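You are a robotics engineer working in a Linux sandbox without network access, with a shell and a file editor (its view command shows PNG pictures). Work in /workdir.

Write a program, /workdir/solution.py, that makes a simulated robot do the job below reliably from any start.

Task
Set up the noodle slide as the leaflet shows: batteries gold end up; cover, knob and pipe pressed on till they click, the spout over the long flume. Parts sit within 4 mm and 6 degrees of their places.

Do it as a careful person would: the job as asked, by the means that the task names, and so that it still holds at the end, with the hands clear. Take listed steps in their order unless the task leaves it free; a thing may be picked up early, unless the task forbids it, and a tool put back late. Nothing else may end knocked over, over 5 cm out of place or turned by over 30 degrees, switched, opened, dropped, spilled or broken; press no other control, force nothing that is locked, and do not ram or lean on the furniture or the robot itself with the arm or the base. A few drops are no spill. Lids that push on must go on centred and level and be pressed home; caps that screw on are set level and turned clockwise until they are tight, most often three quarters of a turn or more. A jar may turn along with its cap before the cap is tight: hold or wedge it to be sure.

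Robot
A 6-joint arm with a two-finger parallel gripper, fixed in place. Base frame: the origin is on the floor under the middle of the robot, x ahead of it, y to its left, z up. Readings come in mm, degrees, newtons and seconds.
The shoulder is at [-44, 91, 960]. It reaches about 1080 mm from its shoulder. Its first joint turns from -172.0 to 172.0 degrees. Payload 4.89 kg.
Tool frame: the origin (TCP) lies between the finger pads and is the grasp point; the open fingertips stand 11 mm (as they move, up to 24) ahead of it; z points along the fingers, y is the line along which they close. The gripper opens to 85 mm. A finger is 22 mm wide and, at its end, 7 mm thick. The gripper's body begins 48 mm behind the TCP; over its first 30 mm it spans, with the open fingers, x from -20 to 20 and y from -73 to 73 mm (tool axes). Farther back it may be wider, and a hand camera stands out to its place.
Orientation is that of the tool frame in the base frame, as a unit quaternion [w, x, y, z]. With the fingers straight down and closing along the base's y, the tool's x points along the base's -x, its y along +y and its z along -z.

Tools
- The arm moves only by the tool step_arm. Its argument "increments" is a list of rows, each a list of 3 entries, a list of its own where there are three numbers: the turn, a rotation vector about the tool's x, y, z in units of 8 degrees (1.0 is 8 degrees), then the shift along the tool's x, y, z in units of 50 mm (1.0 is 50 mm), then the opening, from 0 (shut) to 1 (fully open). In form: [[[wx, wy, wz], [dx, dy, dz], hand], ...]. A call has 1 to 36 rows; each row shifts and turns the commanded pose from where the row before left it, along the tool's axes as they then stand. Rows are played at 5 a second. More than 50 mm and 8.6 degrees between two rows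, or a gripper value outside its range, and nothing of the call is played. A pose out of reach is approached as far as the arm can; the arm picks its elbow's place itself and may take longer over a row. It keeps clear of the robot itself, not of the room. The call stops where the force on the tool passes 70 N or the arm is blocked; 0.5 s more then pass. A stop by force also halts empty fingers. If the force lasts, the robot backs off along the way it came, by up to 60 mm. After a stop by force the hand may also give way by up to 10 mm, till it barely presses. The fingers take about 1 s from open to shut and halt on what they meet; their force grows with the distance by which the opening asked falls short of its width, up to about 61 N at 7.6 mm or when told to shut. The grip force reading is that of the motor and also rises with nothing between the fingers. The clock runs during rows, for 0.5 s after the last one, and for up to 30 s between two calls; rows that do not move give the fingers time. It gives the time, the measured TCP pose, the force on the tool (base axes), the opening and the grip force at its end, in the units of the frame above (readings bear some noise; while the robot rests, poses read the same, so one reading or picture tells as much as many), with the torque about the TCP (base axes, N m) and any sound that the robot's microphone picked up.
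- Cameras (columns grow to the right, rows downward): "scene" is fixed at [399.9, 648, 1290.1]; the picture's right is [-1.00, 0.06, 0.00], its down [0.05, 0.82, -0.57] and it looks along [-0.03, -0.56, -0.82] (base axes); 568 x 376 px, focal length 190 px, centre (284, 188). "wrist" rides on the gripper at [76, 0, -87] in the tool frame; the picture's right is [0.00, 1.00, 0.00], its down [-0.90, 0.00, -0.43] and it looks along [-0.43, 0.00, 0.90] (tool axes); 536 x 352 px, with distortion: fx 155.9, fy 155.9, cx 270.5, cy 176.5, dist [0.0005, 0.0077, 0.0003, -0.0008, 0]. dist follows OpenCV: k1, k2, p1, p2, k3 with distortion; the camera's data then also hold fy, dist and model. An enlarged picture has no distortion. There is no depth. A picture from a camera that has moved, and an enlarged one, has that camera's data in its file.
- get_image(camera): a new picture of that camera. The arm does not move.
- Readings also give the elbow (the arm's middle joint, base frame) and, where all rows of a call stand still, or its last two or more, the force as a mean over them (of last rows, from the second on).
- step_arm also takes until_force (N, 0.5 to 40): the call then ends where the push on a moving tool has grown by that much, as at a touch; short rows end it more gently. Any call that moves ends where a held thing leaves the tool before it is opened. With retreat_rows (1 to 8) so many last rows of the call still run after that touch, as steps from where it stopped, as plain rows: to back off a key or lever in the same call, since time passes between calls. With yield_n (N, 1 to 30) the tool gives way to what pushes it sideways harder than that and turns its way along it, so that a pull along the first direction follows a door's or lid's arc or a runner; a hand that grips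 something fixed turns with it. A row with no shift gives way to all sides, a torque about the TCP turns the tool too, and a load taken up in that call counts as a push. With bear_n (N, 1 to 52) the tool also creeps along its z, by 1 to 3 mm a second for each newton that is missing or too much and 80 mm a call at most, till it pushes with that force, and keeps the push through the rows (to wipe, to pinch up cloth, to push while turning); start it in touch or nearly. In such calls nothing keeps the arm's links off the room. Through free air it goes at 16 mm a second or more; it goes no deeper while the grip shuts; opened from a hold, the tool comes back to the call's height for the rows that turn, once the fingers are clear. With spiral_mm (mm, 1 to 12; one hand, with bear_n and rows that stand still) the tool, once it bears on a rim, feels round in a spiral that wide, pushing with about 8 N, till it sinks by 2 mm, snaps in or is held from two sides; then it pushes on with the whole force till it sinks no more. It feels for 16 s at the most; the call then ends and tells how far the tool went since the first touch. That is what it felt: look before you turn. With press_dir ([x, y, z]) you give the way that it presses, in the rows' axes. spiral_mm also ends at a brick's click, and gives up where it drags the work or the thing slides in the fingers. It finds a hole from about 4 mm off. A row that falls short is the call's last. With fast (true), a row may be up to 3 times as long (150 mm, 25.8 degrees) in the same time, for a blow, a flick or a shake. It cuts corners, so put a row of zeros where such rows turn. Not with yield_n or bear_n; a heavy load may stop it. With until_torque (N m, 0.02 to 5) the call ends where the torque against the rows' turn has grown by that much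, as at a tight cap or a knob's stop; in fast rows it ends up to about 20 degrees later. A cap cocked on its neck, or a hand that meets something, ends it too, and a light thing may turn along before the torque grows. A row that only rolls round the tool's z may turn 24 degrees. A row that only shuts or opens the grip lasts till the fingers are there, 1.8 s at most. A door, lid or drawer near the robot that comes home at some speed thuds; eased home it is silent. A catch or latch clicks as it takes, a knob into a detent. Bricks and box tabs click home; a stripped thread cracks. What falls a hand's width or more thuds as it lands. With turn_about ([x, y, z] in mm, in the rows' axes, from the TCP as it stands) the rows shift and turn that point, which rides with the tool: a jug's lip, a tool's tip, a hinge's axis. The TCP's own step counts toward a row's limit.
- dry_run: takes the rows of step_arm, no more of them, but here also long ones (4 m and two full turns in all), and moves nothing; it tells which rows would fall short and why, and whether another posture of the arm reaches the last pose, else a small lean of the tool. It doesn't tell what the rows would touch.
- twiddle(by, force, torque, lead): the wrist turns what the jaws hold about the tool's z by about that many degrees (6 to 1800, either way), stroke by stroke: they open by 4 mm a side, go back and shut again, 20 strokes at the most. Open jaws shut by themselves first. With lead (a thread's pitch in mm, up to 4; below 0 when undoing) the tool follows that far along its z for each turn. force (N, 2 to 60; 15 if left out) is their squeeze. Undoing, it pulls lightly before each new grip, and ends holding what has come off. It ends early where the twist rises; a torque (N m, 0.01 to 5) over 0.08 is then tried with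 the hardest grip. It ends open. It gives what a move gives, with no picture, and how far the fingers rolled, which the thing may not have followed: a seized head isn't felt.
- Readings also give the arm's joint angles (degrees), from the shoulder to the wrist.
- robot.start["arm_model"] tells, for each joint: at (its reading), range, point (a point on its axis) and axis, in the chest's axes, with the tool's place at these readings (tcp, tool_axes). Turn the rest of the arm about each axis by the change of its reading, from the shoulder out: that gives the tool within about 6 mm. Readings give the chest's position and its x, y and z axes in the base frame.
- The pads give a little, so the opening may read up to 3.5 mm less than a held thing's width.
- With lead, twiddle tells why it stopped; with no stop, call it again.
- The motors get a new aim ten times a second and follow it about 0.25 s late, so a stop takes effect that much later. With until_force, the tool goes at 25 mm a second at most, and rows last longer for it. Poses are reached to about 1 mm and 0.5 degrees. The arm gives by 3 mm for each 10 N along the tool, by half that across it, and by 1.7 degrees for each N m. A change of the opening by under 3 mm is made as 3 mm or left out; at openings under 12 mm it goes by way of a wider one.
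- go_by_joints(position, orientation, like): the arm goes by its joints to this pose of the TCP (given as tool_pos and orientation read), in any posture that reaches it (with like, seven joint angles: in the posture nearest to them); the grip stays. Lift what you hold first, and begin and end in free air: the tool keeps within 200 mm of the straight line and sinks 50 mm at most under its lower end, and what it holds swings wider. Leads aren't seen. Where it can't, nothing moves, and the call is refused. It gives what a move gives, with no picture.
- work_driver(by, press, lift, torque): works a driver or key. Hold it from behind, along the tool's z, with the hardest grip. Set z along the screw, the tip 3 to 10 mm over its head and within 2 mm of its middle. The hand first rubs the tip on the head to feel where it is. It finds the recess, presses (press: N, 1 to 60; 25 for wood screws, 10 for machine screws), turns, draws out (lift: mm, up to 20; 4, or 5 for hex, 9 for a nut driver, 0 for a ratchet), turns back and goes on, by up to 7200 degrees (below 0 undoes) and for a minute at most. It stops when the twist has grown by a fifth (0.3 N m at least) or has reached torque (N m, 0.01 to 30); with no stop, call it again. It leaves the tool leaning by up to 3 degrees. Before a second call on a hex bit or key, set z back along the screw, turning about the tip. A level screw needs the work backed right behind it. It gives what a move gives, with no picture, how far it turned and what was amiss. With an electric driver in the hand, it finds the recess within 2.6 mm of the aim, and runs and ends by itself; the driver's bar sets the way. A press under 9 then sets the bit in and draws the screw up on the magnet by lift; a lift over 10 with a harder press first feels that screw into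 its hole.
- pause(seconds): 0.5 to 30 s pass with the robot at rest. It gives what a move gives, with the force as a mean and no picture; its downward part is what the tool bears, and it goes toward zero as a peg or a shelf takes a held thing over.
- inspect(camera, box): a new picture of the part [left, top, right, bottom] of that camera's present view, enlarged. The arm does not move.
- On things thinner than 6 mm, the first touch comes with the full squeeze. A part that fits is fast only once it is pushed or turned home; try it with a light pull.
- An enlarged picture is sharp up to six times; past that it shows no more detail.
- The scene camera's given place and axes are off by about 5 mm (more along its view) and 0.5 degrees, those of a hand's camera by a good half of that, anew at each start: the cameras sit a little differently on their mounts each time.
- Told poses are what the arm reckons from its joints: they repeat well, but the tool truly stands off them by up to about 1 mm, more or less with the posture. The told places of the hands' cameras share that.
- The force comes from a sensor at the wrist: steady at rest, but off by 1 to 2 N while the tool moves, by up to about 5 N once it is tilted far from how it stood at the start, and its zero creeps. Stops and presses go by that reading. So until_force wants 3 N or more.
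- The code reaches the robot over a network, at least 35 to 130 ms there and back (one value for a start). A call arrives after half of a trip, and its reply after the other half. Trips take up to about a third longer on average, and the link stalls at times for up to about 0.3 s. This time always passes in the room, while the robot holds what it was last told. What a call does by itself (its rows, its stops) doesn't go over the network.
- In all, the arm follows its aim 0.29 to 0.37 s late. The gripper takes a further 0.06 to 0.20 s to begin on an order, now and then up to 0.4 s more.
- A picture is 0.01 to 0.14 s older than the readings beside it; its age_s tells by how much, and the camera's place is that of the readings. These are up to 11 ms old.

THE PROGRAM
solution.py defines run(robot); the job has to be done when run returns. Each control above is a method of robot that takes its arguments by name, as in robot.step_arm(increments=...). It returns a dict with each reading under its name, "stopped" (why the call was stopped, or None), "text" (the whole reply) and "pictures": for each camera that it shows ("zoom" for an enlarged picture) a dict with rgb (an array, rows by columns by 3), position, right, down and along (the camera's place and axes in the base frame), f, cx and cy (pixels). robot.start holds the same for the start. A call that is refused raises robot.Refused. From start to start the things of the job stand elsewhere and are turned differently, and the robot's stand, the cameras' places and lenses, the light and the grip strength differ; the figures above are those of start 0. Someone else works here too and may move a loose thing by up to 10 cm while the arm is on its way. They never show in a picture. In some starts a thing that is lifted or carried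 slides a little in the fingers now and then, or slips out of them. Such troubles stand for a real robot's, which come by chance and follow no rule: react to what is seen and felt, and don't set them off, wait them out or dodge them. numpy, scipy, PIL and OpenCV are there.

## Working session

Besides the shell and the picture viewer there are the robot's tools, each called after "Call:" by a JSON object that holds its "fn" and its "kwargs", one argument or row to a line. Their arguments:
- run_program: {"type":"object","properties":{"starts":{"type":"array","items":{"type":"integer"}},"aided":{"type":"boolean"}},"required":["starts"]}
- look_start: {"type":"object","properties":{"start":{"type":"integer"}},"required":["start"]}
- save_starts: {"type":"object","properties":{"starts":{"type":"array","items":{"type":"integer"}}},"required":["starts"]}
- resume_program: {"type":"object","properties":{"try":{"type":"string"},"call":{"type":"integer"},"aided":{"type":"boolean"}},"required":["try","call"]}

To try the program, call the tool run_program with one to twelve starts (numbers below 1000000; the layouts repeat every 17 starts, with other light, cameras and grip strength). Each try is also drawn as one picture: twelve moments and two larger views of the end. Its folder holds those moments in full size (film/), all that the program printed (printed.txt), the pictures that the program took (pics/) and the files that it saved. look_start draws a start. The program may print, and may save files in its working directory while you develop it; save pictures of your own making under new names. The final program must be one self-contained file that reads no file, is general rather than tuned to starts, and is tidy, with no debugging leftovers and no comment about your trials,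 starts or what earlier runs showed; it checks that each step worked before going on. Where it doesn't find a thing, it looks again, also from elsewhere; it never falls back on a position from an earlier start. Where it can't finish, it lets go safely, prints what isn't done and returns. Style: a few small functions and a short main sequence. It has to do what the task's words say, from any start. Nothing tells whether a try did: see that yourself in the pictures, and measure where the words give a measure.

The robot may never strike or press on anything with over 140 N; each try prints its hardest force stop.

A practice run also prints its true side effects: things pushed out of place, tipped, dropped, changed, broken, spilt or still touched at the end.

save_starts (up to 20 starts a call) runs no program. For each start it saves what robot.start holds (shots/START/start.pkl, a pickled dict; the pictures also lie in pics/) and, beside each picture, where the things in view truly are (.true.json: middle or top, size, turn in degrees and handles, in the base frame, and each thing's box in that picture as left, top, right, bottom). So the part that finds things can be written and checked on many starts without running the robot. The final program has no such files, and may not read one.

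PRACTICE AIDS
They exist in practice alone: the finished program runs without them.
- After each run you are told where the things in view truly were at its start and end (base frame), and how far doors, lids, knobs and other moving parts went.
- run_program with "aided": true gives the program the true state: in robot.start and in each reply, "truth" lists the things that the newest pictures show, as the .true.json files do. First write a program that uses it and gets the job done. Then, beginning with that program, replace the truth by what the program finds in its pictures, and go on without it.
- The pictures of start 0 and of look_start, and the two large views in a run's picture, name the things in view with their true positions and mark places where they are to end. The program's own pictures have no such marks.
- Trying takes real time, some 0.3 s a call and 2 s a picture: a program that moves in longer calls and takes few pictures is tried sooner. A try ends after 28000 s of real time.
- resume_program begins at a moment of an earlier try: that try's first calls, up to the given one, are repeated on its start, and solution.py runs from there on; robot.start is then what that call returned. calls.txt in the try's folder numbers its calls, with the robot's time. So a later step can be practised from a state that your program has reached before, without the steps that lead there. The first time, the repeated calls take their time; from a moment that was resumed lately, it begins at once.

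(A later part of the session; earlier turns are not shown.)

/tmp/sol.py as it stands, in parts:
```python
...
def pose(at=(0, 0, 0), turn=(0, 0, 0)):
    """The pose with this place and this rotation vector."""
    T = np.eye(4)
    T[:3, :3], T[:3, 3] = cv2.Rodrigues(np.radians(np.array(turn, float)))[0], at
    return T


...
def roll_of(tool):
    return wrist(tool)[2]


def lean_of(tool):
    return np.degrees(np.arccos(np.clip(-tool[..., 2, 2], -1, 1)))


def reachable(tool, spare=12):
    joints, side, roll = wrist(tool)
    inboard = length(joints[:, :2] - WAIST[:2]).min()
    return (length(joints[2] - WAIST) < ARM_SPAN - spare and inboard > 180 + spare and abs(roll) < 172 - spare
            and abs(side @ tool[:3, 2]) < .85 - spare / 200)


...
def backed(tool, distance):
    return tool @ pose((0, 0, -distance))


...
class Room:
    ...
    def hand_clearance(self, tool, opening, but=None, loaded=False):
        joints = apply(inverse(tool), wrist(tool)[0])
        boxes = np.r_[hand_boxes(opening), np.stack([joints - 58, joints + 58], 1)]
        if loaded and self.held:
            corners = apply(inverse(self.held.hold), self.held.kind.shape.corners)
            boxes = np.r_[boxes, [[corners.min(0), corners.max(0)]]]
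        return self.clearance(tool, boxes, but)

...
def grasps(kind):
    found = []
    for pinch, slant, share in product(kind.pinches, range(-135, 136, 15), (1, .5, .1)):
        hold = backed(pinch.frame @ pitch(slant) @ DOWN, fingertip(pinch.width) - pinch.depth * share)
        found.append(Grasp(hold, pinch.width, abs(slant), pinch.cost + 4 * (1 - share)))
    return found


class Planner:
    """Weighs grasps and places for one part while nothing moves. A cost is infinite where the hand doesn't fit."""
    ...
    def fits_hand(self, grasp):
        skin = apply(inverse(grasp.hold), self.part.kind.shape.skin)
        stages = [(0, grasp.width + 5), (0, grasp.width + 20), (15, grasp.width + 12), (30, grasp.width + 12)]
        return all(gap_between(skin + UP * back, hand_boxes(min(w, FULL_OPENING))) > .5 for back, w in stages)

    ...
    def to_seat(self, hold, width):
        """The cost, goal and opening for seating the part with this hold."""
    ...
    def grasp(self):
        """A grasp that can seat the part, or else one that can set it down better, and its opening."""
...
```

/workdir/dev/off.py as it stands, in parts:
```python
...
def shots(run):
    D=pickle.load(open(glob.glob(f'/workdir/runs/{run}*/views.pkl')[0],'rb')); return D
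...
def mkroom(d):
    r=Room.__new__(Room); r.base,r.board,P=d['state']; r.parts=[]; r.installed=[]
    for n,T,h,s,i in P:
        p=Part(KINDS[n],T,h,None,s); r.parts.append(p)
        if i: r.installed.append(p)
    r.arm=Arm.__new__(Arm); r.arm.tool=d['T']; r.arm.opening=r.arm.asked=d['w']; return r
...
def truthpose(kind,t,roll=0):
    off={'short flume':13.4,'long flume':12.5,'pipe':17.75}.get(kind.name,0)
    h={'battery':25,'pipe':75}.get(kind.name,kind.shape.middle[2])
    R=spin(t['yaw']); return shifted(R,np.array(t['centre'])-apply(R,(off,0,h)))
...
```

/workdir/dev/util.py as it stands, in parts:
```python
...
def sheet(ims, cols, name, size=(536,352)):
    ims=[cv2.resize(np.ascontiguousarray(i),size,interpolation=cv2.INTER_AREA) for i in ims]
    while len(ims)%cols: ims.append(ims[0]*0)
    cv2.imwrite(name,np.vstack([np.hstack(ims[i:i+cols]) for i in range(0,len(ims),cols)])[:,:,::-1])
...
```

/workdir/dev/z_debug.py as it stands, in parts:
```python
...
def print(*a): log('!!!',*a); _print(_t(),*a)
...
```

View /workdir/v.png

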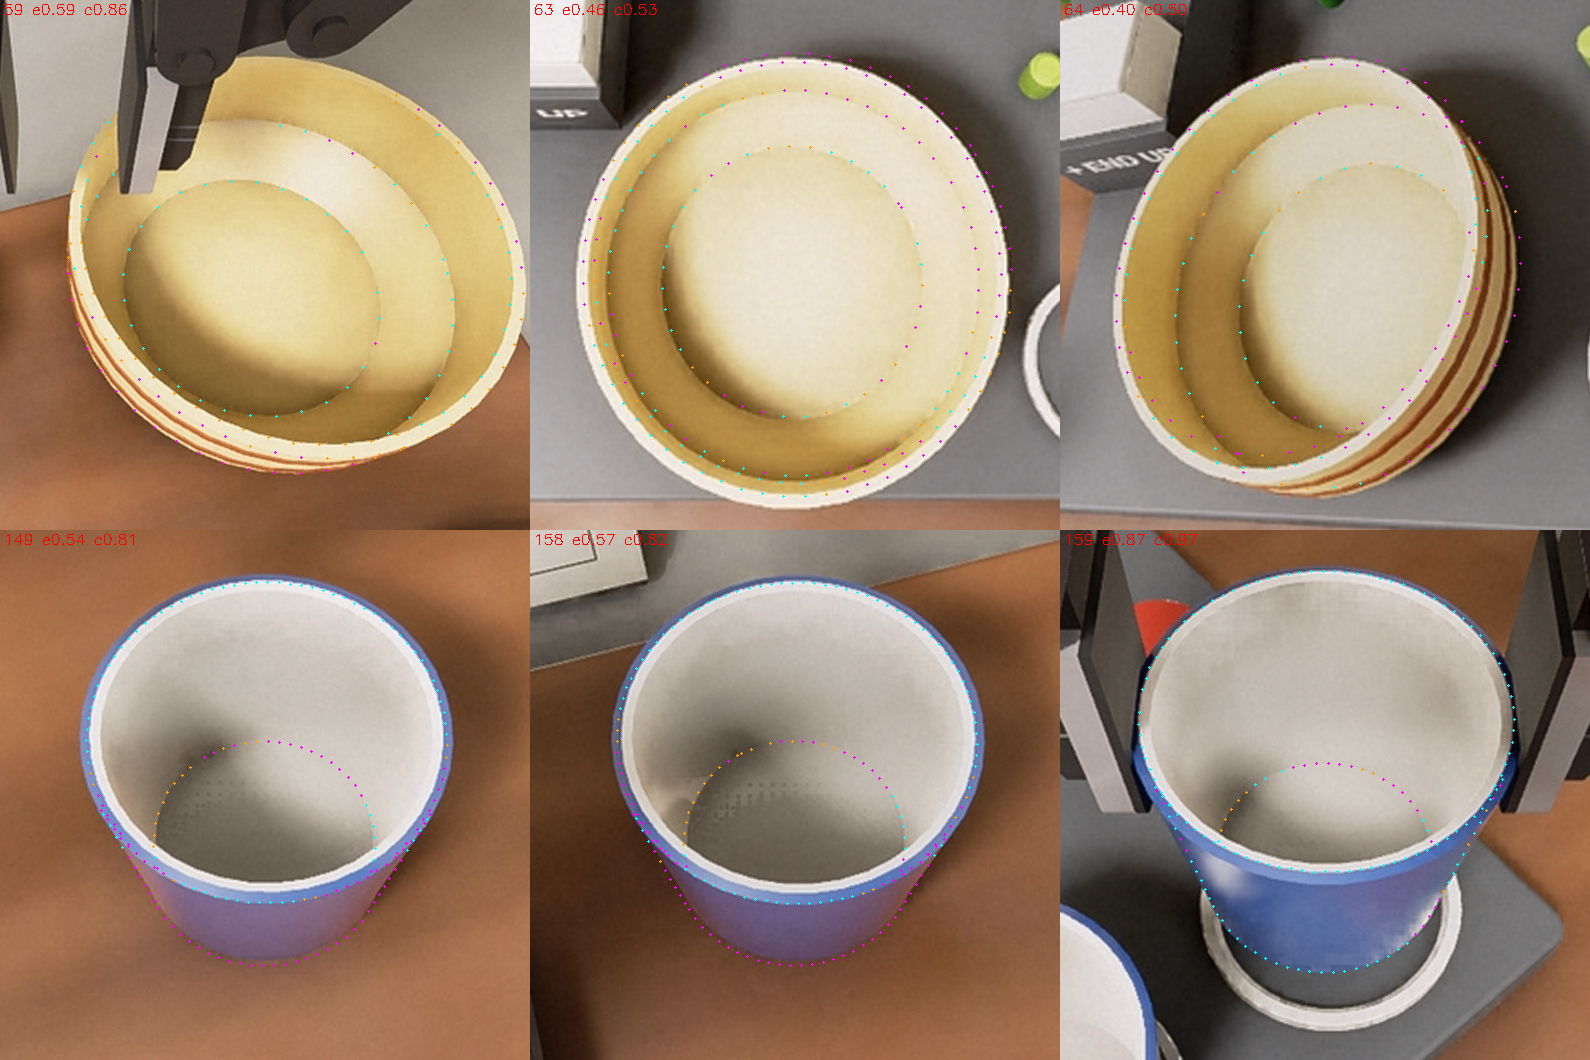

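```bash
cd /workdir/dev; sed -n '41,44p' ../runs/014_start44/log.txt | cut -c1-150; python3 - <<'E'
from off import *
ims=[]
for run,idx in (('014_start47',(19,23)),('014_start44',(47,50,52)),('014_start35',(124,))):
    D=shots(run)
    for i in idx:
        im=np.ascontiguousarray(cv2.imdecode(D[i]['rgb'],1)[::-1,::-1]); cv2.putText(im,f"{run} {i} {D[i]['tag']} t{D[i]['t']:.0f}",(3,14),0,.5,(255,0,0),1); ims.append(im)
sheet(ims,3,'/workdir/v.png',(536,352))
D=shots('014_start44'); room=mkroom(D[50]); p=room.held; pl=Planner(room,p)
for g in pl.seats:
    t=g@p.hold; print('seat',reachable(t),reachable(backed(t,50)),'roll',roll_of(t).round(),[round(room.hand_clearance(backed(t,b),w,p),1) for b,w in ((0,56),(0,43),(0,36),(25,43))],'lean',lean_of(t).round(1))
room=mkroom(D[54]); p=[q for q in room.parts if q.kind.name=='cover'][0]; p.pose=mkroom(D[55]).held and p.pose; pl=Planner(room,p); g,o=pl.grasp(); print(g,o,pl.to_seat(g.hold,g.width),pl.to_seat(g.hold,36.)[0])
D=shots('014_start35'); room=mkroom(D[130]); p=[q for q in room.parts if q.kind.name=='long flume'][0]; print(p.pose.round(2)); pl=Planner(room,p)
import collections
ev=grasps(p.kind); c=collections.Counter()
for g in ev:
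    t=p.pose@g.hold
    if lean_of(t)<58 and reachable(t,0): c[(round(g.slant),round(g.hold[0,3]/10)*10,reachable(t),reachable(backed(t,50)),pl.fits_hand(g))]+=1
print(sorted(c.items()))
E
```

```text
 317 c119 pick (cover, share 0.99, lean 0 slant 0 roll 55 w 36.0) [0s v49]
 327 c122 measure_hold (True_, share 0.85, [-1.3, -0.7, -0.5], [-0.1, 0.8, -0.1]) [0s v50]
 339 c125 lower (True_, 0, [-0.0, 0.5, -0.2], lean 1) [0s v51]
 360 c134 best_match (cover, (0.94, [455.7, -41.6, 756.1], yaw 175.1 tilt 0.0)) [4s v54]
seat True True roll -69.0 [np.float64(4.9), np.float64(7.5), np.float64(4.2), np.float64(15.1)] lean 0.1
seat True True roll 111.0 [np.float64(4.8), np.float64(8.0), np.float64(4.7), np.float64(15.1)] lean 0.1
Grasp(hold=array([[ 1.        , -0.        , -0.        ,  0.        ],
       [-0.        , -1.        ,  0.        , -0.        ],
       [-0.        ,  0.        , -1.        , 30.72611743],
       [ 0.        ,  0.        ,  0.        ,  1.        ]]), width=36, slant=0, cost=0) 56 (np.float64(1.4053922843167082), array([[ -0.00137029,   0.99999906,   0.00001009, 561.24656745],
       [ -0.99999906,  -0.00137029,   0.00000474, 333.08207978],
       [  0.00000475,  -0.00001008,   1.        , 799.18963464],
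       [  0.        ,   0.        ,   0.        ,   1.        ]]), 56) 1.4053922843167082
[[  0.92   0.38   0.   728.14]
 [ -0.38   0.92  -0.   719.95]
 [ -0.    -0.     1.   743.35]
 [  0.     0.     0.     1.  ]]
[]
```

View /workdir/v.png

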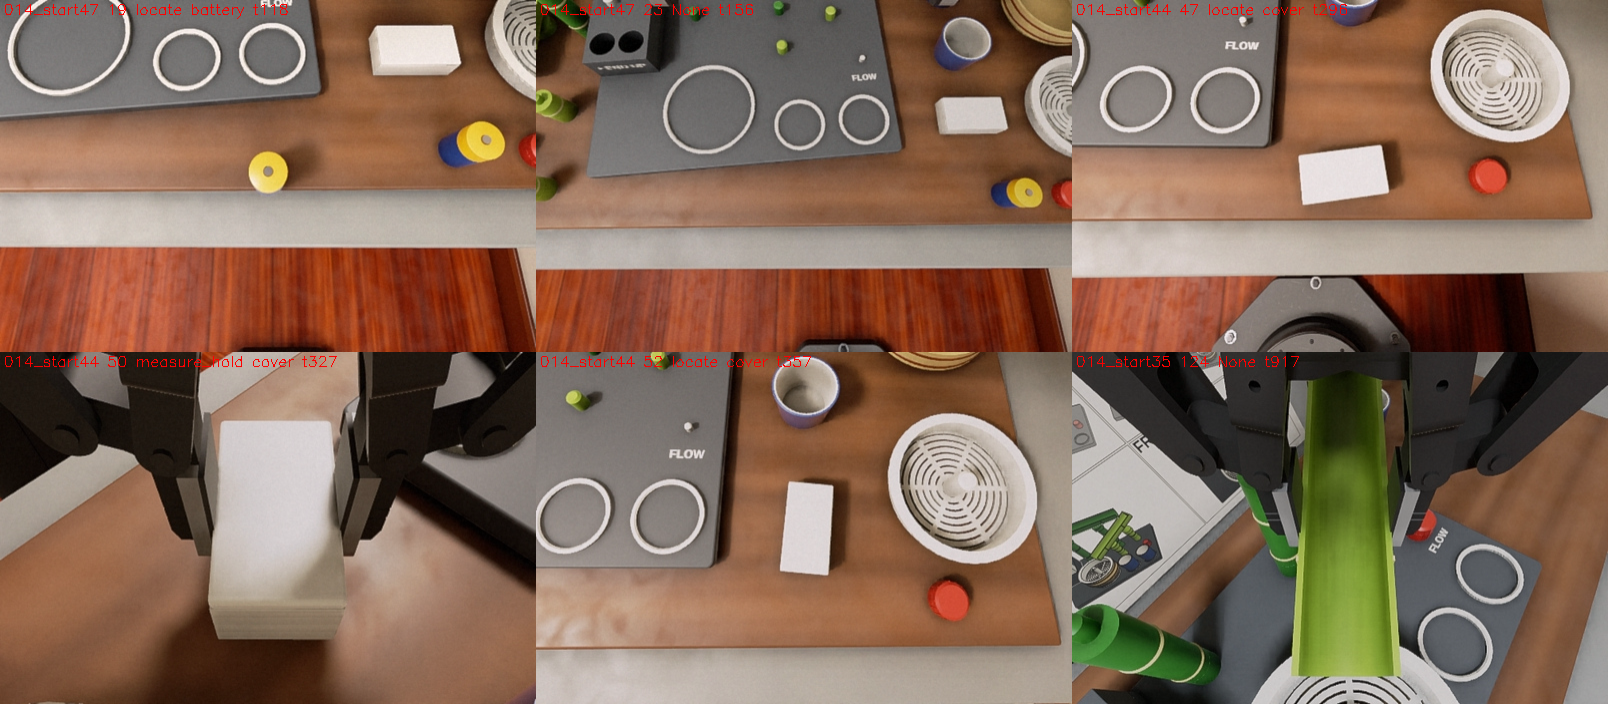

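```bash
cd /workdir; ls; wc -l dev/p*.py; cat dev/mk.sh; cat dev/p1_space.py dev/p2_shapes.py
```

```text
__pycache__
dev
layouts.txt
m0.png
m1.png
pics
runs
shots
solution.py
start0
v.png
v2.png
   92 dev/p1_space.py
  222 dev/p2_shapes.py
   91 dev/p3_arm.py
  250 dev/p4_vision.py
  142 dev/p5_search.py
  177 dev/p6_robot.py
  241 dev/p7_look.py
  313 dev/p8_job.py
 1528 total
cd /workdir; cat dev/p[0-9]_*.py > solution.py; [ "$1" = final ] || cat dev/z_debug.py >> solution.py; python3 -m py_compile solution.py && wc -l solution.py
"""Sets up the noodle slide in the leaflet's order.

Every part is found by fitting its model to the hand camera's pictures, taken with a grasp that suits both where it
lies and where it goes, measured again in the fingers, seated by feel, and looked at once more in its place.
Lengths are in mm and angles in degrees. A pose is a 4 x 4 matrix in the robot's base frame.
"""
from dataclasses import dataclass
from functools import cache, cached_property
from itertools import product, repeat

import cv2
import numpy as np
from scipy import ndimage
from scipy.linalg import block_diag
from scipy.spatial import KDTree
from scipy.spatial.transform import Rotation

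# ---------------------------------------------------------------- poses

UP = np.array([0., 0., 1.])


class Trouble(Exception):
    """A step didn't go as planned."""


def pose(at=(0, 0, 0), turn=(0, 0, 0)):
    """The pose with this place and this rotation vector."""
    T = np.eye(4)
    T[:3, :3], T[:3, 3] = cv2.Rodrigues(np.radians(np.array(turn, float)))[0], at
    return T


def spin(angle):
    return pose(turn=(0, 0, angle))


def pitch(angle):
    return pose(turn=(0, angle, 0))


def inverse(T):
    back = np.eye(4)
    back[:3, :3], back[:3, 3] = T[:3, :3].T, -T[:3, 3] @ T[:3, :3]
    return back


def apply(T, points):
    return np.asarray(points, float) @ T[:3, :3].T + T[:3, 3]


def shifted(T, by):
    moved = T.copy()
    moved[:3, 3] += by
    return moved


def turned(T, turn, about):
    return pose(about, turn) @ shifted(T, -np.asarray(about))


def turn_of(T):
    return Rotation.from_matrix(T[:3, :3]).as_rotvec(degrees=True)


def length(v):
    return np.linalg.norm(v, axis=-1)


def angle_between(a, b):
    return np.degrees(np.arctan2(length(np.cross(a, b)), np.dot(a, b)))


def tilt_of(T):
    return angle_between(T[:3, 2], UP)


def turn_onto(a, b):
    """The shortest turn that brings direction a onto direction b."""
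    axis = np.cross(a, b)
    return axis / max(length(axis), 1e-9) * angle_between(a, b)


def heading(v):
    return np.degrees(np.arctan2(v[1], v[0]))


def wrapped(angle):
    return (angle + 180) % 360 - 180


DOWN = pitch(180)


# ---------------------------------------------------------------- models of the parts

GREY, WHITE, RED, GOLD, LIME, GREEN, BLUE, WOOD = COLOURS = range(8)


@dataclass
class Piece:
    """A surface through rings of corners; it faces outward where the rings run anticlockwise and rise."""
    rings: np.ndarray
    colour: int

    @property
    def corners(self):
        return self.rings.reshape(-1, 3)

    @property
    def faces(self):
        rings, n = self.rings.shape[:2]
        a = np.arange((rings - 1) * n)
        b = a - a % n + (a + 1) % n
        return np.r_[np.c_[a, b, b + n], np.c_[a, b + n, a + n]]


def lathe(colour, profile, at=np.eye(4), sides=24):
    """A round piece from its profile of (radius, height)."""
    a = np.arange(sides) * 2 * np.pi / sides
    rings = [np.c_[np.cos(a), np.sin(a), np.ones(sides)] * (max(r, .01), max(r, .01), z) for r, z in profile]
    return Piece(apply(at, rings), colour)


def oblong(colour, profile, at=np.eye(4)):
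    """A four-sided piece from its profile of (half length, half width, height)."""
    signs = np.array([(-1, -1, 1), (1, -1, 1), (1, 1, 1), (-1, 1, 1)])
    return Piece(apply(at, [signs * (max(x, .01), max(y, .01), z) for x, y, z in profile]), colour)


def block(colour, x, y, z):
    half = (x[1] - x[0]) / 2, (y[1] - y[0]) / 2
    profile = [(0, 0, z[0]), (*half, z[0]), (*half, z[1]), (0, 0, z[1])]
    return oblong(colour, profile, pose((np.mean(x), np.mean(y), 0)))


def peg(colour, x, y, radius, foot, top, bevel=1.):
    profile = [(radius, foot), (radius, top - bevel), (radius - bevel, top), (0, top)]
    return lathe(colour, profile, pose((x, y, 0)), 16)


def ring(x, y, inner, outer):
    return lathe(WHITE, [(outer, 16), (outer, 19.6), (inner, 19.6), (inner, 16)], pose((x, y, 0)), 48)


def flume(colour, back, front, span):
    """A sloping half pipe, closed at the back, on two sockets that are span apart."""
    a = np.linspace(0, np.pi, 11)
    arc = np.c_[-np.cos(a), -np.sin(a)]
    cuts = [(back, .01, .001), (back, 19, .001), (back + 4, 19, .001), (back + 4, 19, 16), (front, 19, 16),
            (front, 17.51, 17.49)]
    rings = [np.c_[np.full(22, x), np.r_[arc * outer, arc[::-1] * inner]] for x, outer, inner in cuts]
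    feet = [lathe(colour, [(6.5, 0), (15, 0), (15, 14), (7, 30 - x * .105)], pose((x, 0, 0)), 20)
            for x in (-span / 2, span / 2)]
    return [Piece(apply(pose((0, 0, 48), (0, 6, 0)), rings), colour), *feet]


def pillar(colour, height):
    body = lathe(colour, [(7, 0), (12, 0), (12, height), (0, height)])
    return [body, peg(colour, 0, 0, 5, height, height + 11, 2)]


class Shape:
    """A rigid model. Its origin is the middle of its foot and its z axis points up when it stands."""

    def __init__(self, pieces):
        self.pieces = pieces
        starts = np.cumsum([0] + [len(p.corners) for p in pieces])
        self.corners = np.vstack([p.corners for p in pieces])
        self.faces = np.vstack([p.faces + start for p, start in zip(pieces, starts)])
        self.face_colours = np.concatenate([np.full(len(p.faces), p.colour) for p in pieces])
        self.middle = (self.corners.min(0) + self.corners.max(0)) / 2
        self.radius = length(self.corners - self.middle).max()

    @cached_property
    def edges(self):
        """The edges that can show as lines: their ends, their two faces, and whether they are creases."""
        a, b, c = self.corners[self.faces].transpose(1, 0, 2)
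        normals = np.cross(b - a, c - a)
        normals /= np.maximum(length(normals), 1e-12)[:, None]
        beside = {}
        for face, (i, j, k) in enumerate(self.faces.tolist()):
            for ends in ((i, j), (j, k), (k, i)):
                beside.setdefault(tuple(sorted(ends)), []).append(face)
        ends, sides = np.array(list(beside)), np.array([(f[0], f[-1]) for f in beside.values()])
        flatness = np.where(sides[:, 0] == sides[:, 1], 0, (normals[sides[:, 0]] * normals[sides[:, 1]]).sum(1))
        keep = (flatness < .9999) & (length(self.corners[ends[:, 0]] - self.corners[ends[:, 1]]) > .3)
        return ends[keep], sides[keep], flatness[keep] < .8

    @cached_property
    def patches(self):
        """Equal patches that make up the surface: their middles, their areas as outward vectors, their colours."""
        corners, chance = self.corners[self.faces], np.random.default_rng(0)
        areas = np.cross(corners[:, 1] - corners[:, 0], corners[:, 2] - corners[:, 0]) / 2
        size = length(areas).sum() / 300
        face = np.searchsorted(np.cumsum(length(areas)), (np.arange(300) + .5) * size)
        middles = (corners[face] * chance.dirichlet((1, 1, 1), 300)[..., None]).sum(1)
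        return middles, areas[face] * size / length(areas[face])[:, None], self.face_colours[face]

    @cached_property
    def skin(self):
        """Points all over the surface, about 3 mm apart."""
        points = []
        for a, b, c in self.corners[self.faces]:
            n = int(max(length(b - a), length(c - b), length(a - c)) / 2) + 1
            u, v = np.array([(i, j) for i in range(n + 1) for j in range(n + 1 - i)]).T / n
            points.append(a + u[:, None] * (b - a) + v[:, None] * (c - a))
        points = np.vstack(points)
        return points[np.unique(np.round(points / 2.5), axis=0, return_index=True)[1]]


BOARD_THICKNESS, PLATE, HOUSING = 12, 16, 56
WELLS = [(-149.5, 26), (-118.5, 26)]
LIGHT_PEGS = [(46, 20.6), (108.4, 62.2)]
DARK_PEGS = [(-60, 75), (45, 75)]
CUP_RINGS = [(60, -72), (132, -72)]
BASIN_RING, SHAFT, OUTLET = (-40, -45), (140, 0), (-145, 78)

BOARD = Shape([block(WOOD, (-440, 440), (-165, 165), (-BOARD_THICKNESS, 0))])
LEAFLET = Shape([block(WHITE, (-214, 214), (0, 4), (-14, 292))])
BASE = Shape([block(GREY, (-170, 170), (-110, 110), (2, PLATE)), block(GREY, (-168, -100), (4, 104), (PLATE, HOUSING)),
              *[lathe(GREY, [(13.75, HOUSING), (0, HOUSING)], pose((*xy, 0))) for xy in WELLS],
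              *[peg(LIME, *xy, 6, PLATE, 33, 1.5) for xy in LIGHT_PEGS],
              *[peg(GREEN, *xy, 6, PLATE, 33, 1.5) for xy in DARK_PEGS],
              peg(WHITE, *OUTLET, 6, HOUSING, 68), peg(WHITE, *SHAFT, 3, PLATE, 25.5, .7),
              ring(*BASIN_RING, 47.1, 51.1), *[ring(*xy, 24.1, 28.1) for xy in CUP_RINGS]])
BATTERY = Shape([lathe(BLUE, [(0, 0), (13, 0), (13, 33)]), lathe(GOLD, [(13, 33), (13, 47.7), (0, 47.7)])])
KNOB = Shape([lathe(RED, [(0, 8), (3.8, 8), (3.8, 0), (13, 0), (13, 16), (11, 18), (0, 18)])])
COVER = Shape([oblong(WHITE, [(0, 0, 22.6), (30, 15, 22.6), (30, 15, 0), (33, 18, 0), (33, 18, 25.6), (0, 0, 25.6)])])
BASIN = Shape([lathe(GOLD, [(0, 0), (45, 0), (45, 5.5), (60, 20), (60, 48), (57, 48), (57, 21), (42, 6), (0, 6)],
                     sides=40)])
STRAINER = Shape([lathe(WHITE, [(0, 0), (48.4, 0), (55, 21.6), (61.2, 21.6), (61.2, 24.5), (52.5, 24.5), (48.8, 2.4),
                                (0, 2.4)], sides=40), peg(WHITE, 0, 0, 8, 2.4, 36, 2)])
SHORT_PILLAR, TALL_PILLAR = Shape(pillar(LIME, 48)), Shape(pillar(GREEN, 105))
SHORT_FLUME, LONG_FLUME = Shape(flume(LIME, -84, 113, 75)), Shape(flume(GREEN, -106, 132, 105))
PIPE = Shape([lathe(GOLD, [(7, 0), (18, 0), (18, 12), (11, 12)]), lathe(GOLD, [(11, 12), (11, 150), (0, 150)]),
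              lathe(GOLD, [(7, 10), (7, 53.5), (0, 53.5)], pose((0, 0, 142), (0, 95, 0)), 16)])
CUP = Shape([lathe(BLUE, [(0, 0), (23, 0), (27.6, 46)], sides=32), lathe(WHITE, [(27.2, 46), (20.5, 4), (0, 4)], sides=32)])


# ---------------------------------------------------------------- the kinds of parts, and the leaflet's steps

ANY_TURN, HALF_TURNS, ONE_WAY = range(0, 360, 10), (0, 180), (0,)


@dataclass
class Pinch:
    """A place to grip: the fingers close along the frame's y and their tips pass its origin by depth."""
    frame: np.ndarray
    width: float
    depth: float
    cost: float = 0


def pinches(point, width, depth, turns=ANY_TURN, cost=0):
    return [Pinch(pose(point) @ spin(turn), width, depth, cost) for turn in turns]


def trough_pinches():
    return [pinch for x in (13, -20, 46, -50, 76)
            for pinch in pinches((x, 0, 44 - .105 * x), 38, 12, HALF_TURNS, abs(x - 13) / 12)]


@dataclass(eq=False)
class Kind:
    """Spins are the turns about z that leave a part the same, lies are the (tilt, roll) at which it may rest, and
    lead is how far it goes down into its seat."""
    name: str
    shape: Shape
    colours: tuple
    spins: tuple
    lies: list
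    pinches: list
    lead: float
    clicks: bool = False
    squeeze: float = 10


ROUND_LIES = [(0, 0), (20, 0), (90, 0), (180, 0)]
FLUME_LIES = [(0, 0), (95, 90), (95, -90), (180, 0)]
KINDS = {kind.name: kind for kind in [
    Kind("basin", BASIN, (GOLD,), ANY_TURN, [(0, 0), (180, 0)],
         [Pinch(spin(turn) @ p.frame, 3, 12) for turn in ANY_TURN for p in pinches((0, 58.5, 40), 3, 12, HALF_TURNS)], 4),
    Kind("strainer", STRAINER, (WHITE,), ANY_TURN, [(0, 0), (170, 0)], pinches((0, 0, 26), 16, 12), 25),
    Kind("long flume", LONG_FLUME, (GREEN,), ONE_WAY, FLUME_LIES, trough_pinches(), 11),
    Kind("short flume", SHORT_FLUME, (LIME,), ONE_WAY, FLUME_LIES, trough_pinches(), 11),
    Kind("pipe", PIPE, (GOLD,), ONE_WAY, [(0, 0), *product([90], range(0, 360, 30))],
         [p for z in (125, 100, 75, 50) for p in pinches((0, 0, z), 22, 8, cost=(125 - z) / 60)], 12, clicks=True),
    Kind("tall pillar", TALL_PILLAR, (GREEN,), ANY_TURN, [(0, 0), (90, 0)],
         pinches((0, 0, 90), 24, 10) + pinches((0, 0, 60), 24, 10, cost=1), 17),
    Kind("short pillar", SHORT_PILLAR, (LIME,), ANY_TURN, [(0, 0), (90, 0)], pinches((0, 0, 38), 24, 10), 17),
    Kind("battery", BATTERY, (GOLD, BLUE), ANY_TURN, ROUND_LIES, pinches((0, 0, 40), 26, 5), 30),
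    Kind("cup", CUP, (BLUE,), ANY_TURN, ROUND_LIES, pinches((0, 0, 42), 56, 12), 4, squeeze=6),
    Kind("knob", KNOB, (RED,), ANY_TURN, ROUND_LIES, pinches((0, 0, 11), 26, 6), 10, clicks=True),
    Kind("cover", COVER, (WHITE,), HALF_TURNS, [(0, 0), *product([20], (0, 45, 90, 135)), (90, 0), (90, 90), (180, 0)],
         pinches((0, 0, 16), 36, 8, HALF_TURNS) + pinches((0, 0, 16), 66, 8, (90, 270), 2), 20, clicks=True)]}


def flume_seat(pegs, height):
    closed, opened = np.array(pegs)
    return pose((*(closed + opened) / 2, PLATE + height)) @ spin(heading(opened - closed))


STEPS = [*[("battery", pose((*xy, 26))) for xy in WELLS],
         ("cover", pose((*np.mean(WELLS, 0), HOUSING))),
         ("knob", pose((*SHAFT, PLATE))),
         ("basin", pose((*BASIN_RING, PLATE))),
         ("strainer", pose((*BASIN_RING, 42))),
         *[("short pillar", pose((*xy, PLATE))) for xy in LIGHT_PEGS],
         *[("tall pillar", pose((*xy, PLATE))) for xy in DARK_PEGS],
         ("short flume", flume_seat(LIGHT_PEGS[::-1], 48)),
         ("long flume", flume_seat(DARK_PEGS, 105)),
         ("pipe", pose((*OUTLET, HOUSING))),
         *[("cup", pose((*xy, PLATE))) for xy in CUP_RINGS]]
```

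```bash
cd /workdir; cat dev/p3_arm.py dev/p6_robot.py
```

```text
# ---------------------------------------------------------------- the arm's shape and reach

FULL_OPENING = 85.
CAMERA = pose((76, 0, -87)) @ pitch(-25.5) @ spin(90)
WAIST, SIDE_STEP, ARM_SPAN, WRIST_STEP, HAND_LENGTH = np.array([60., 0., 960.]), 134., 817., 100., 242.


def fingertip(opening):
    """How far the fingertips stand ahead of the TCP."""
    return 24 - 57.15 * (1 - np.sqrt(1 - (opening / 114.3 - .105) ** 2))


def finger_boxes(opening):
    """Boxes round the fingers and their links, as (low corner, high corner) in the tool's frame."""
    y, z = opening / 2, fingertip(opening)
    wide = max(y + 32, 70)
    one = np.array([[(-11, y, z - 38), (11, y + 7.5, z)],
                    [(-9, y + 7, z - 40), (9, y + 14.5, z - 5)],
                    [(-14, y + 1, z - 56), (14, y + 22, z - 32)],
                    [(-19, y - 4, z - 58), (19, y + 33, z - 39)],
                    [(-19, y, -48), (19, (y + 33 + wide) / 2, z - 52)],
                    [(-20, 0, -90), (20, wide + 2, -48)]])
    return np.r_[one, np.sort(one * (1, -1, 1), axis=1)]


def hand_boxes(opening):
    """Boxes round the whole hand with its camera."""
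    body = [[(-57, -24, -125), (0, 24, -76)], [(0, -16, -125), (100, 16, -76)], [(-40, -40, -290), (40, 40, -86)]]
    return np.r_[finger_boxes(opening), body]


def box_corners(boxes):
    return np.array([list(product(*box.T)) for box in boxes])


def wrist(tool):
    """For a pose of the tool: the wrist's three joints, the direction of the arm's pitch axes, and the roll."""
    centre = tool[:3, 3] - HAND_LENGTH * tool[:3, 2]
    out = centre - WAIST
    waist = np.arctan2(out[1], out[0]) - np.arcsin(min(1, SIDE_STEP / length(out[:2])))
    side = np.array([-np.sin(waist), np.cos(waist), 0])
    back = np.cross(side, tool[:3, 2])
    back /= length(back)
    joints = np.array([centre, centre + WRIST_STEP * back, centre + WRIST_STEP * back - SIDE_STEP * side])
    return joints, side, heading((back @ tool[:3, 0], -back @ tool[:3, 1]))


def roll_of(tool):
    return wrist(tool)[2]


def lean_of(tool):
    return np.degrees(np.arccos(np.clip(-tool[..., 2, 2], -1, 1)))


def reachable(tool, spare=12):
    joints, side, roll = wrist(tool)
    inboard = length(joints[:, :2] - WAIST[:2]).min()
    return (length(joints[2] - WAIST) < ARM_SPAN - spare and inboard > 180 + spare and abs(roll) < 172 - spare
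            and abs(side @ tool[:3, 2]) < .85 - spare / 200)


def within_reach(tool):
    """The pose, shifted toward the robot or away from it as far as the arm needs."""
    outward = spin(heading(tool[:3, 3] - WAIST))[:3, 0]
    nearest_first = (shifted(tool, outward * shift) for shift in sorted(range(-300, 301, 10), key=abs))
    return next((T for T in nearest_first if reachable(T, 4)), tool)


def backed(tool, distance):
    return tool @ pose((0, 0, -distance))


def lean_and_yaw(tool):
    """The tool's orientation as a lean from straight down and a yaw that doesn't pass the last joint's stop."""
    lean = turn_onto(-UP, tool[:3, 2])
    yaw = heading(-(pose(turn=-lean) @ tool)[:3, 0])
    _, side, roll = wrist(tool)
    expected = heading(side) - 90 - roll
    return lean, expected + wrapped(yaw - expected)


def way(start, end, stride=30., swing=6.):
    """Poses along the straight way between two poses of the tool."""
    (lean0, yaw0), (lean1, yaw1) = lean_and_yaw(start), lean_and_yaw(end)
    shift = end[:3, 3] - start[:3, 3]
    steps = int(max(length(shift) / stride, (length(lean1 - lean0) + abs(yaw1 - yaw0)) / swing)) + 1
    return [pose(start[:3, 3] + s * shift, lean0 + s * (lean1 - lean0)) @ spin(yaw0 + s * (yaw1 - yaw0)) @ DOWN
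            for s in np.arange(1, steps + 1) / steps]


# ---------------------------------------------------------------- the robot's controls

class Arm:
    """The robot's controls in terms of poses, with its newest readings."""

    def __init__(self, robot):
        self.robot, self.asked, self.clicks = robot, FULL_OPENING, 0
        self.lens = robot.start["pictures"]["wrist"]
        self.mount, self.cast = np.eye(4), None
        self.note(robot.start)

    def note(self, reply):
        w, x, y, z = reply["orientation"]
        self.tool = pose(reply["tool_pos"], Rotation.from_quat([x, y, z, w]).as_rotvec(degrees=True))
        self.opening, self.force = reply["gripper_width"], np.array(reply.get("mean force", reply["force"]))
        self.clicks += "snap" in str(reply.get("heard"))

    def play(self, poses, **options):
        """Goes through the poses. Tells why the robot stopped, if it did."""
        steps = [inverse(a) @ b for a, b in zip([self.tool, *poses], poses)]
        rows = [[(turn_of(step) / 8).tolist(), (step[:3, 3] / 50).tolist(), self.asked / FULL_OPENING] for step in steps]
        for first in range(0, len(rows), 36):
            try:
                reply = self.robot.step_arm(increments=rows[first:first + 36], **options)
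            except self.robot.Refused as refusal:
                raise Trouble(f"a move was refused: {refusal}") from refusal
            self.note(reply)
            if reply["stopped"]:
                return reply["stopped"]
        return None

    def move(self, *goals):
        """Goes through free air by way of the goals, and comes to rest at the last."""
        for _ in range(3):
            poses = [T for a, b in zip([self.tool, *goals], goals) for T in way(a, b, 45, 8)]
            stop = self.play(poses + poses[-1:] * 2)
            if stop:
                raise Trouble(f"the arm {stop}")
            goals = goals[-1:]
            off = length(self.tool[:3, 3] - goals[0][:3, 3])
            if off < 2:
                return
        if off > 6:
            raise Trouble("the arm fell short of its pose")

    def feel(self, goal, force=4, stride=2):
        """Creeps to the goal or till it touches something. Tells whether it did."""
        stop = self.play(way(self.tool, goal, stride), until_force=force)
        if stop and "the force on the tool changed" not in stop:
            raise Trouble(f"the arm {stop}")
        return bool(stop)

    def feel_round(self):
        """Bears down lightly and circles till what the hand holds sinks in."""
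        self.play([self.tool] * 3, bear_n=10, spiral_mm=4, press_dir=(-UP @ self.tool[:3, :3]).tolist())

    def grip(self, opening):
        self.asked = float(np.clip(opening, 0, FULL_OPENING))
        self.play([self.tool])

    def rest(self):
        self.play([self.tool] * 2)

    def view(self, point, half):
        """A picture that reaches at least half to each side of the point, as far as the camera allows."""
        whole = np.array(self.lens["rgb"].shape[1::-1])
        local = apply(inverse(self.tool @ CAMERA), point)
        zoom = self.lens["f"] / max(local[2], 20)
        size = whole / 2 * np.clip(2 * half * zoom / whole[1], 1 / 6, 1)
        centre = np.clip(local[:2] * zoom + (self.lens["cx"], self.lens["cy"]), size, whole - size)
        box = np.r_[centre - size, centre + size].clip(0, np.tile(whole, 2)).tolist()
        picture = self.robot.inspect(camera="wrist", box=box)["pictures"]["zoom"]
        if self.cast is None:
            self.cast = colour_cast(picture["rgb"])
        return View(picture, self.tool, self.opening, self.mount, self.cast)


# ---------------------------------------------------------------- what is where

# In the board's frame: the table, the board, the side wall, the leaflets at the back, and the room that parts take up.
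FURNITURE = np.array([[(-1500, -205, -800), (700, 900, -BOARD_THICKNESS)], [(-440, -165, -50), (440, 165, 0)],
                      [(650, -1500, -800), (900, 900, 1500)], [(-450, 375, -50), (450, 900, 290)]])
PARTS_SPACE = np.array([[(-640, -250, -BOARD_THICKNESS), (520, 220, 158)]])
LEAFLET_PLACE, LEAFLET_STAND = pose((0, 184, 0), (-30, 0, 0)), np.array([[(-216, 0, -20), (216, 250, 295)]])
LATTICE = np.array(list(product(np.linspace(0, 1, 4), np.linspace(0, 1, 3), np.linspace(0, 1, 8))))


def gap_between(points, boxes, limit=30.):
    """How far the points keep off the boxes, up to the limit."""
    points = points[((points > boxes.min((0, 1)) - limit) & (points < boxes.max((0, 1)) + limit)).all(1)]
    gaps = [np.maximum(low - points, points - high).max(1).min(initial=limit) for low, high in boxes]
    return min(gaps)


@dataclass(eq=False)
class Part:
    """A part lies at its pose or is held, with hold as the tool's pose in its frame. With neither it is lost, and
    was last known to be near its trace."""
    kind: Kind
    pose: np.ndarray = None
    hold: np.ndarray = None
    trace: np.ndarray = None
    seat: np.ndarray = None
    has_clicked: bool = False

    @property
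    def middle(self):
        return apply(self.pose, self.kind.shape.middle)

    def lose(self, trace):
        self.pose, self.hold, self.trace = None, None, trace


class Room:
    """The robot and all that it knows of its surroundings."""

    def __init__(self, robot):
        self.arm = Arm(robot)
        self.parts = [Part(kind) for kind in KINDS.values() for name, _ in STEPS if name == kind.name]
        self.installed = []
        self.base = self.board = None

    @property
    def held(self):
        return next((part for part in self.parts if part.hold is not None), None)

    @property
    def lost(self):
        return [part for part in self.parts if part.pose is None and part.hold is None]

    def shift_base(self, T):
        for part in self.installed:
            part.pose = T @ inverse(self.base) @ part.pose
        self.base = T

    def things(self, but=None):
        found = [(part.kind.shape, part.pose) for part in self.parts if part.pose is not None and part is not but]
        return found + [(BASE, self.base)] * (but is not BASE and self.base is not None)

    def screens(self, but=None, colours=COLOURS):
        """The triangles of all things but one."""
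        things = self.things(but) + [(LEAFLET, self.board @ LEAFLET_PLACE)]
        if self.held and self.held is not but:
            things.append((self.held.kind.shape, self.arm.tool @ inverse(self.held.hold)))
        return np.vstack([apply(T, shape.corners)[shape.faces[np.isin(shape.face_colours, colours)]] for shape, T in things])

    def clearance(self, T, boxes, but=None):
        """How far boxes, given in the frame T, keep off the furniture and all things but one."""
        points = apply(T, (boxes[:, :1] + LATTICE * (boxes[:, 1:] - boxes[:, :1])).reshape(-1, 3))
        solid = np.r_[FURNITURE, PARTS_SPACE] if self.lost else FURNITURE
        gaps = [gap_between(apply(inverse(self.board), points), solid),
                gap_between(apply(inverse(self.board @ LEAFLET_PLACE), points), LEAFLET_STAND)]
        for shape, at in self.things(but):
            local = inverse(T) @ at
            if gap_between(apply(local, [shape.middle]), boxes, 500) < shape.radius + 30:
                gaps.append(gap_between(apply(local, shape.skin), boxes))
        return min(gaps)

    def hand_clearance(self, tool, opening, but=None, loaded=False):
        joints = apply(inverse(tool), wrist(tool)[0])
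        boxes = np.r_[hand_boxes(opening), np.stack([joints - 58, joints + 58], 1)]
        if loaded and self.held:
            corners = apply(inverse(self.held.hold), self.held.kind.shape.corners)
            boxes = np.r_[boxes, [[corners.min(0), corners.max(0)]]]
        return self.clearance(tool, boxes, but)

    def travel(self, goal):
        """Takes the hand to the goal on the lowest way that is clear."""
        start, opening = self.arm.tool, max(self.arm.opening, self.arm.asked)
        for height in min(start[2, 3], goal[2, 3]) + np.arange(0, 400, 20):
            first, last = (shifted(T, UP * max(0, height - T[2, 3])) for T in (start, goal))
            route = [within_reach(T) for T in [first, *way(first, last)]]
            if all(self.hand_clearance(T, opening, loaded=True) > 18 for T in route):
                return self.arm.move(route[0], *route, route[-1], goal)
        raise Trouble("no clear way for the hand")
```

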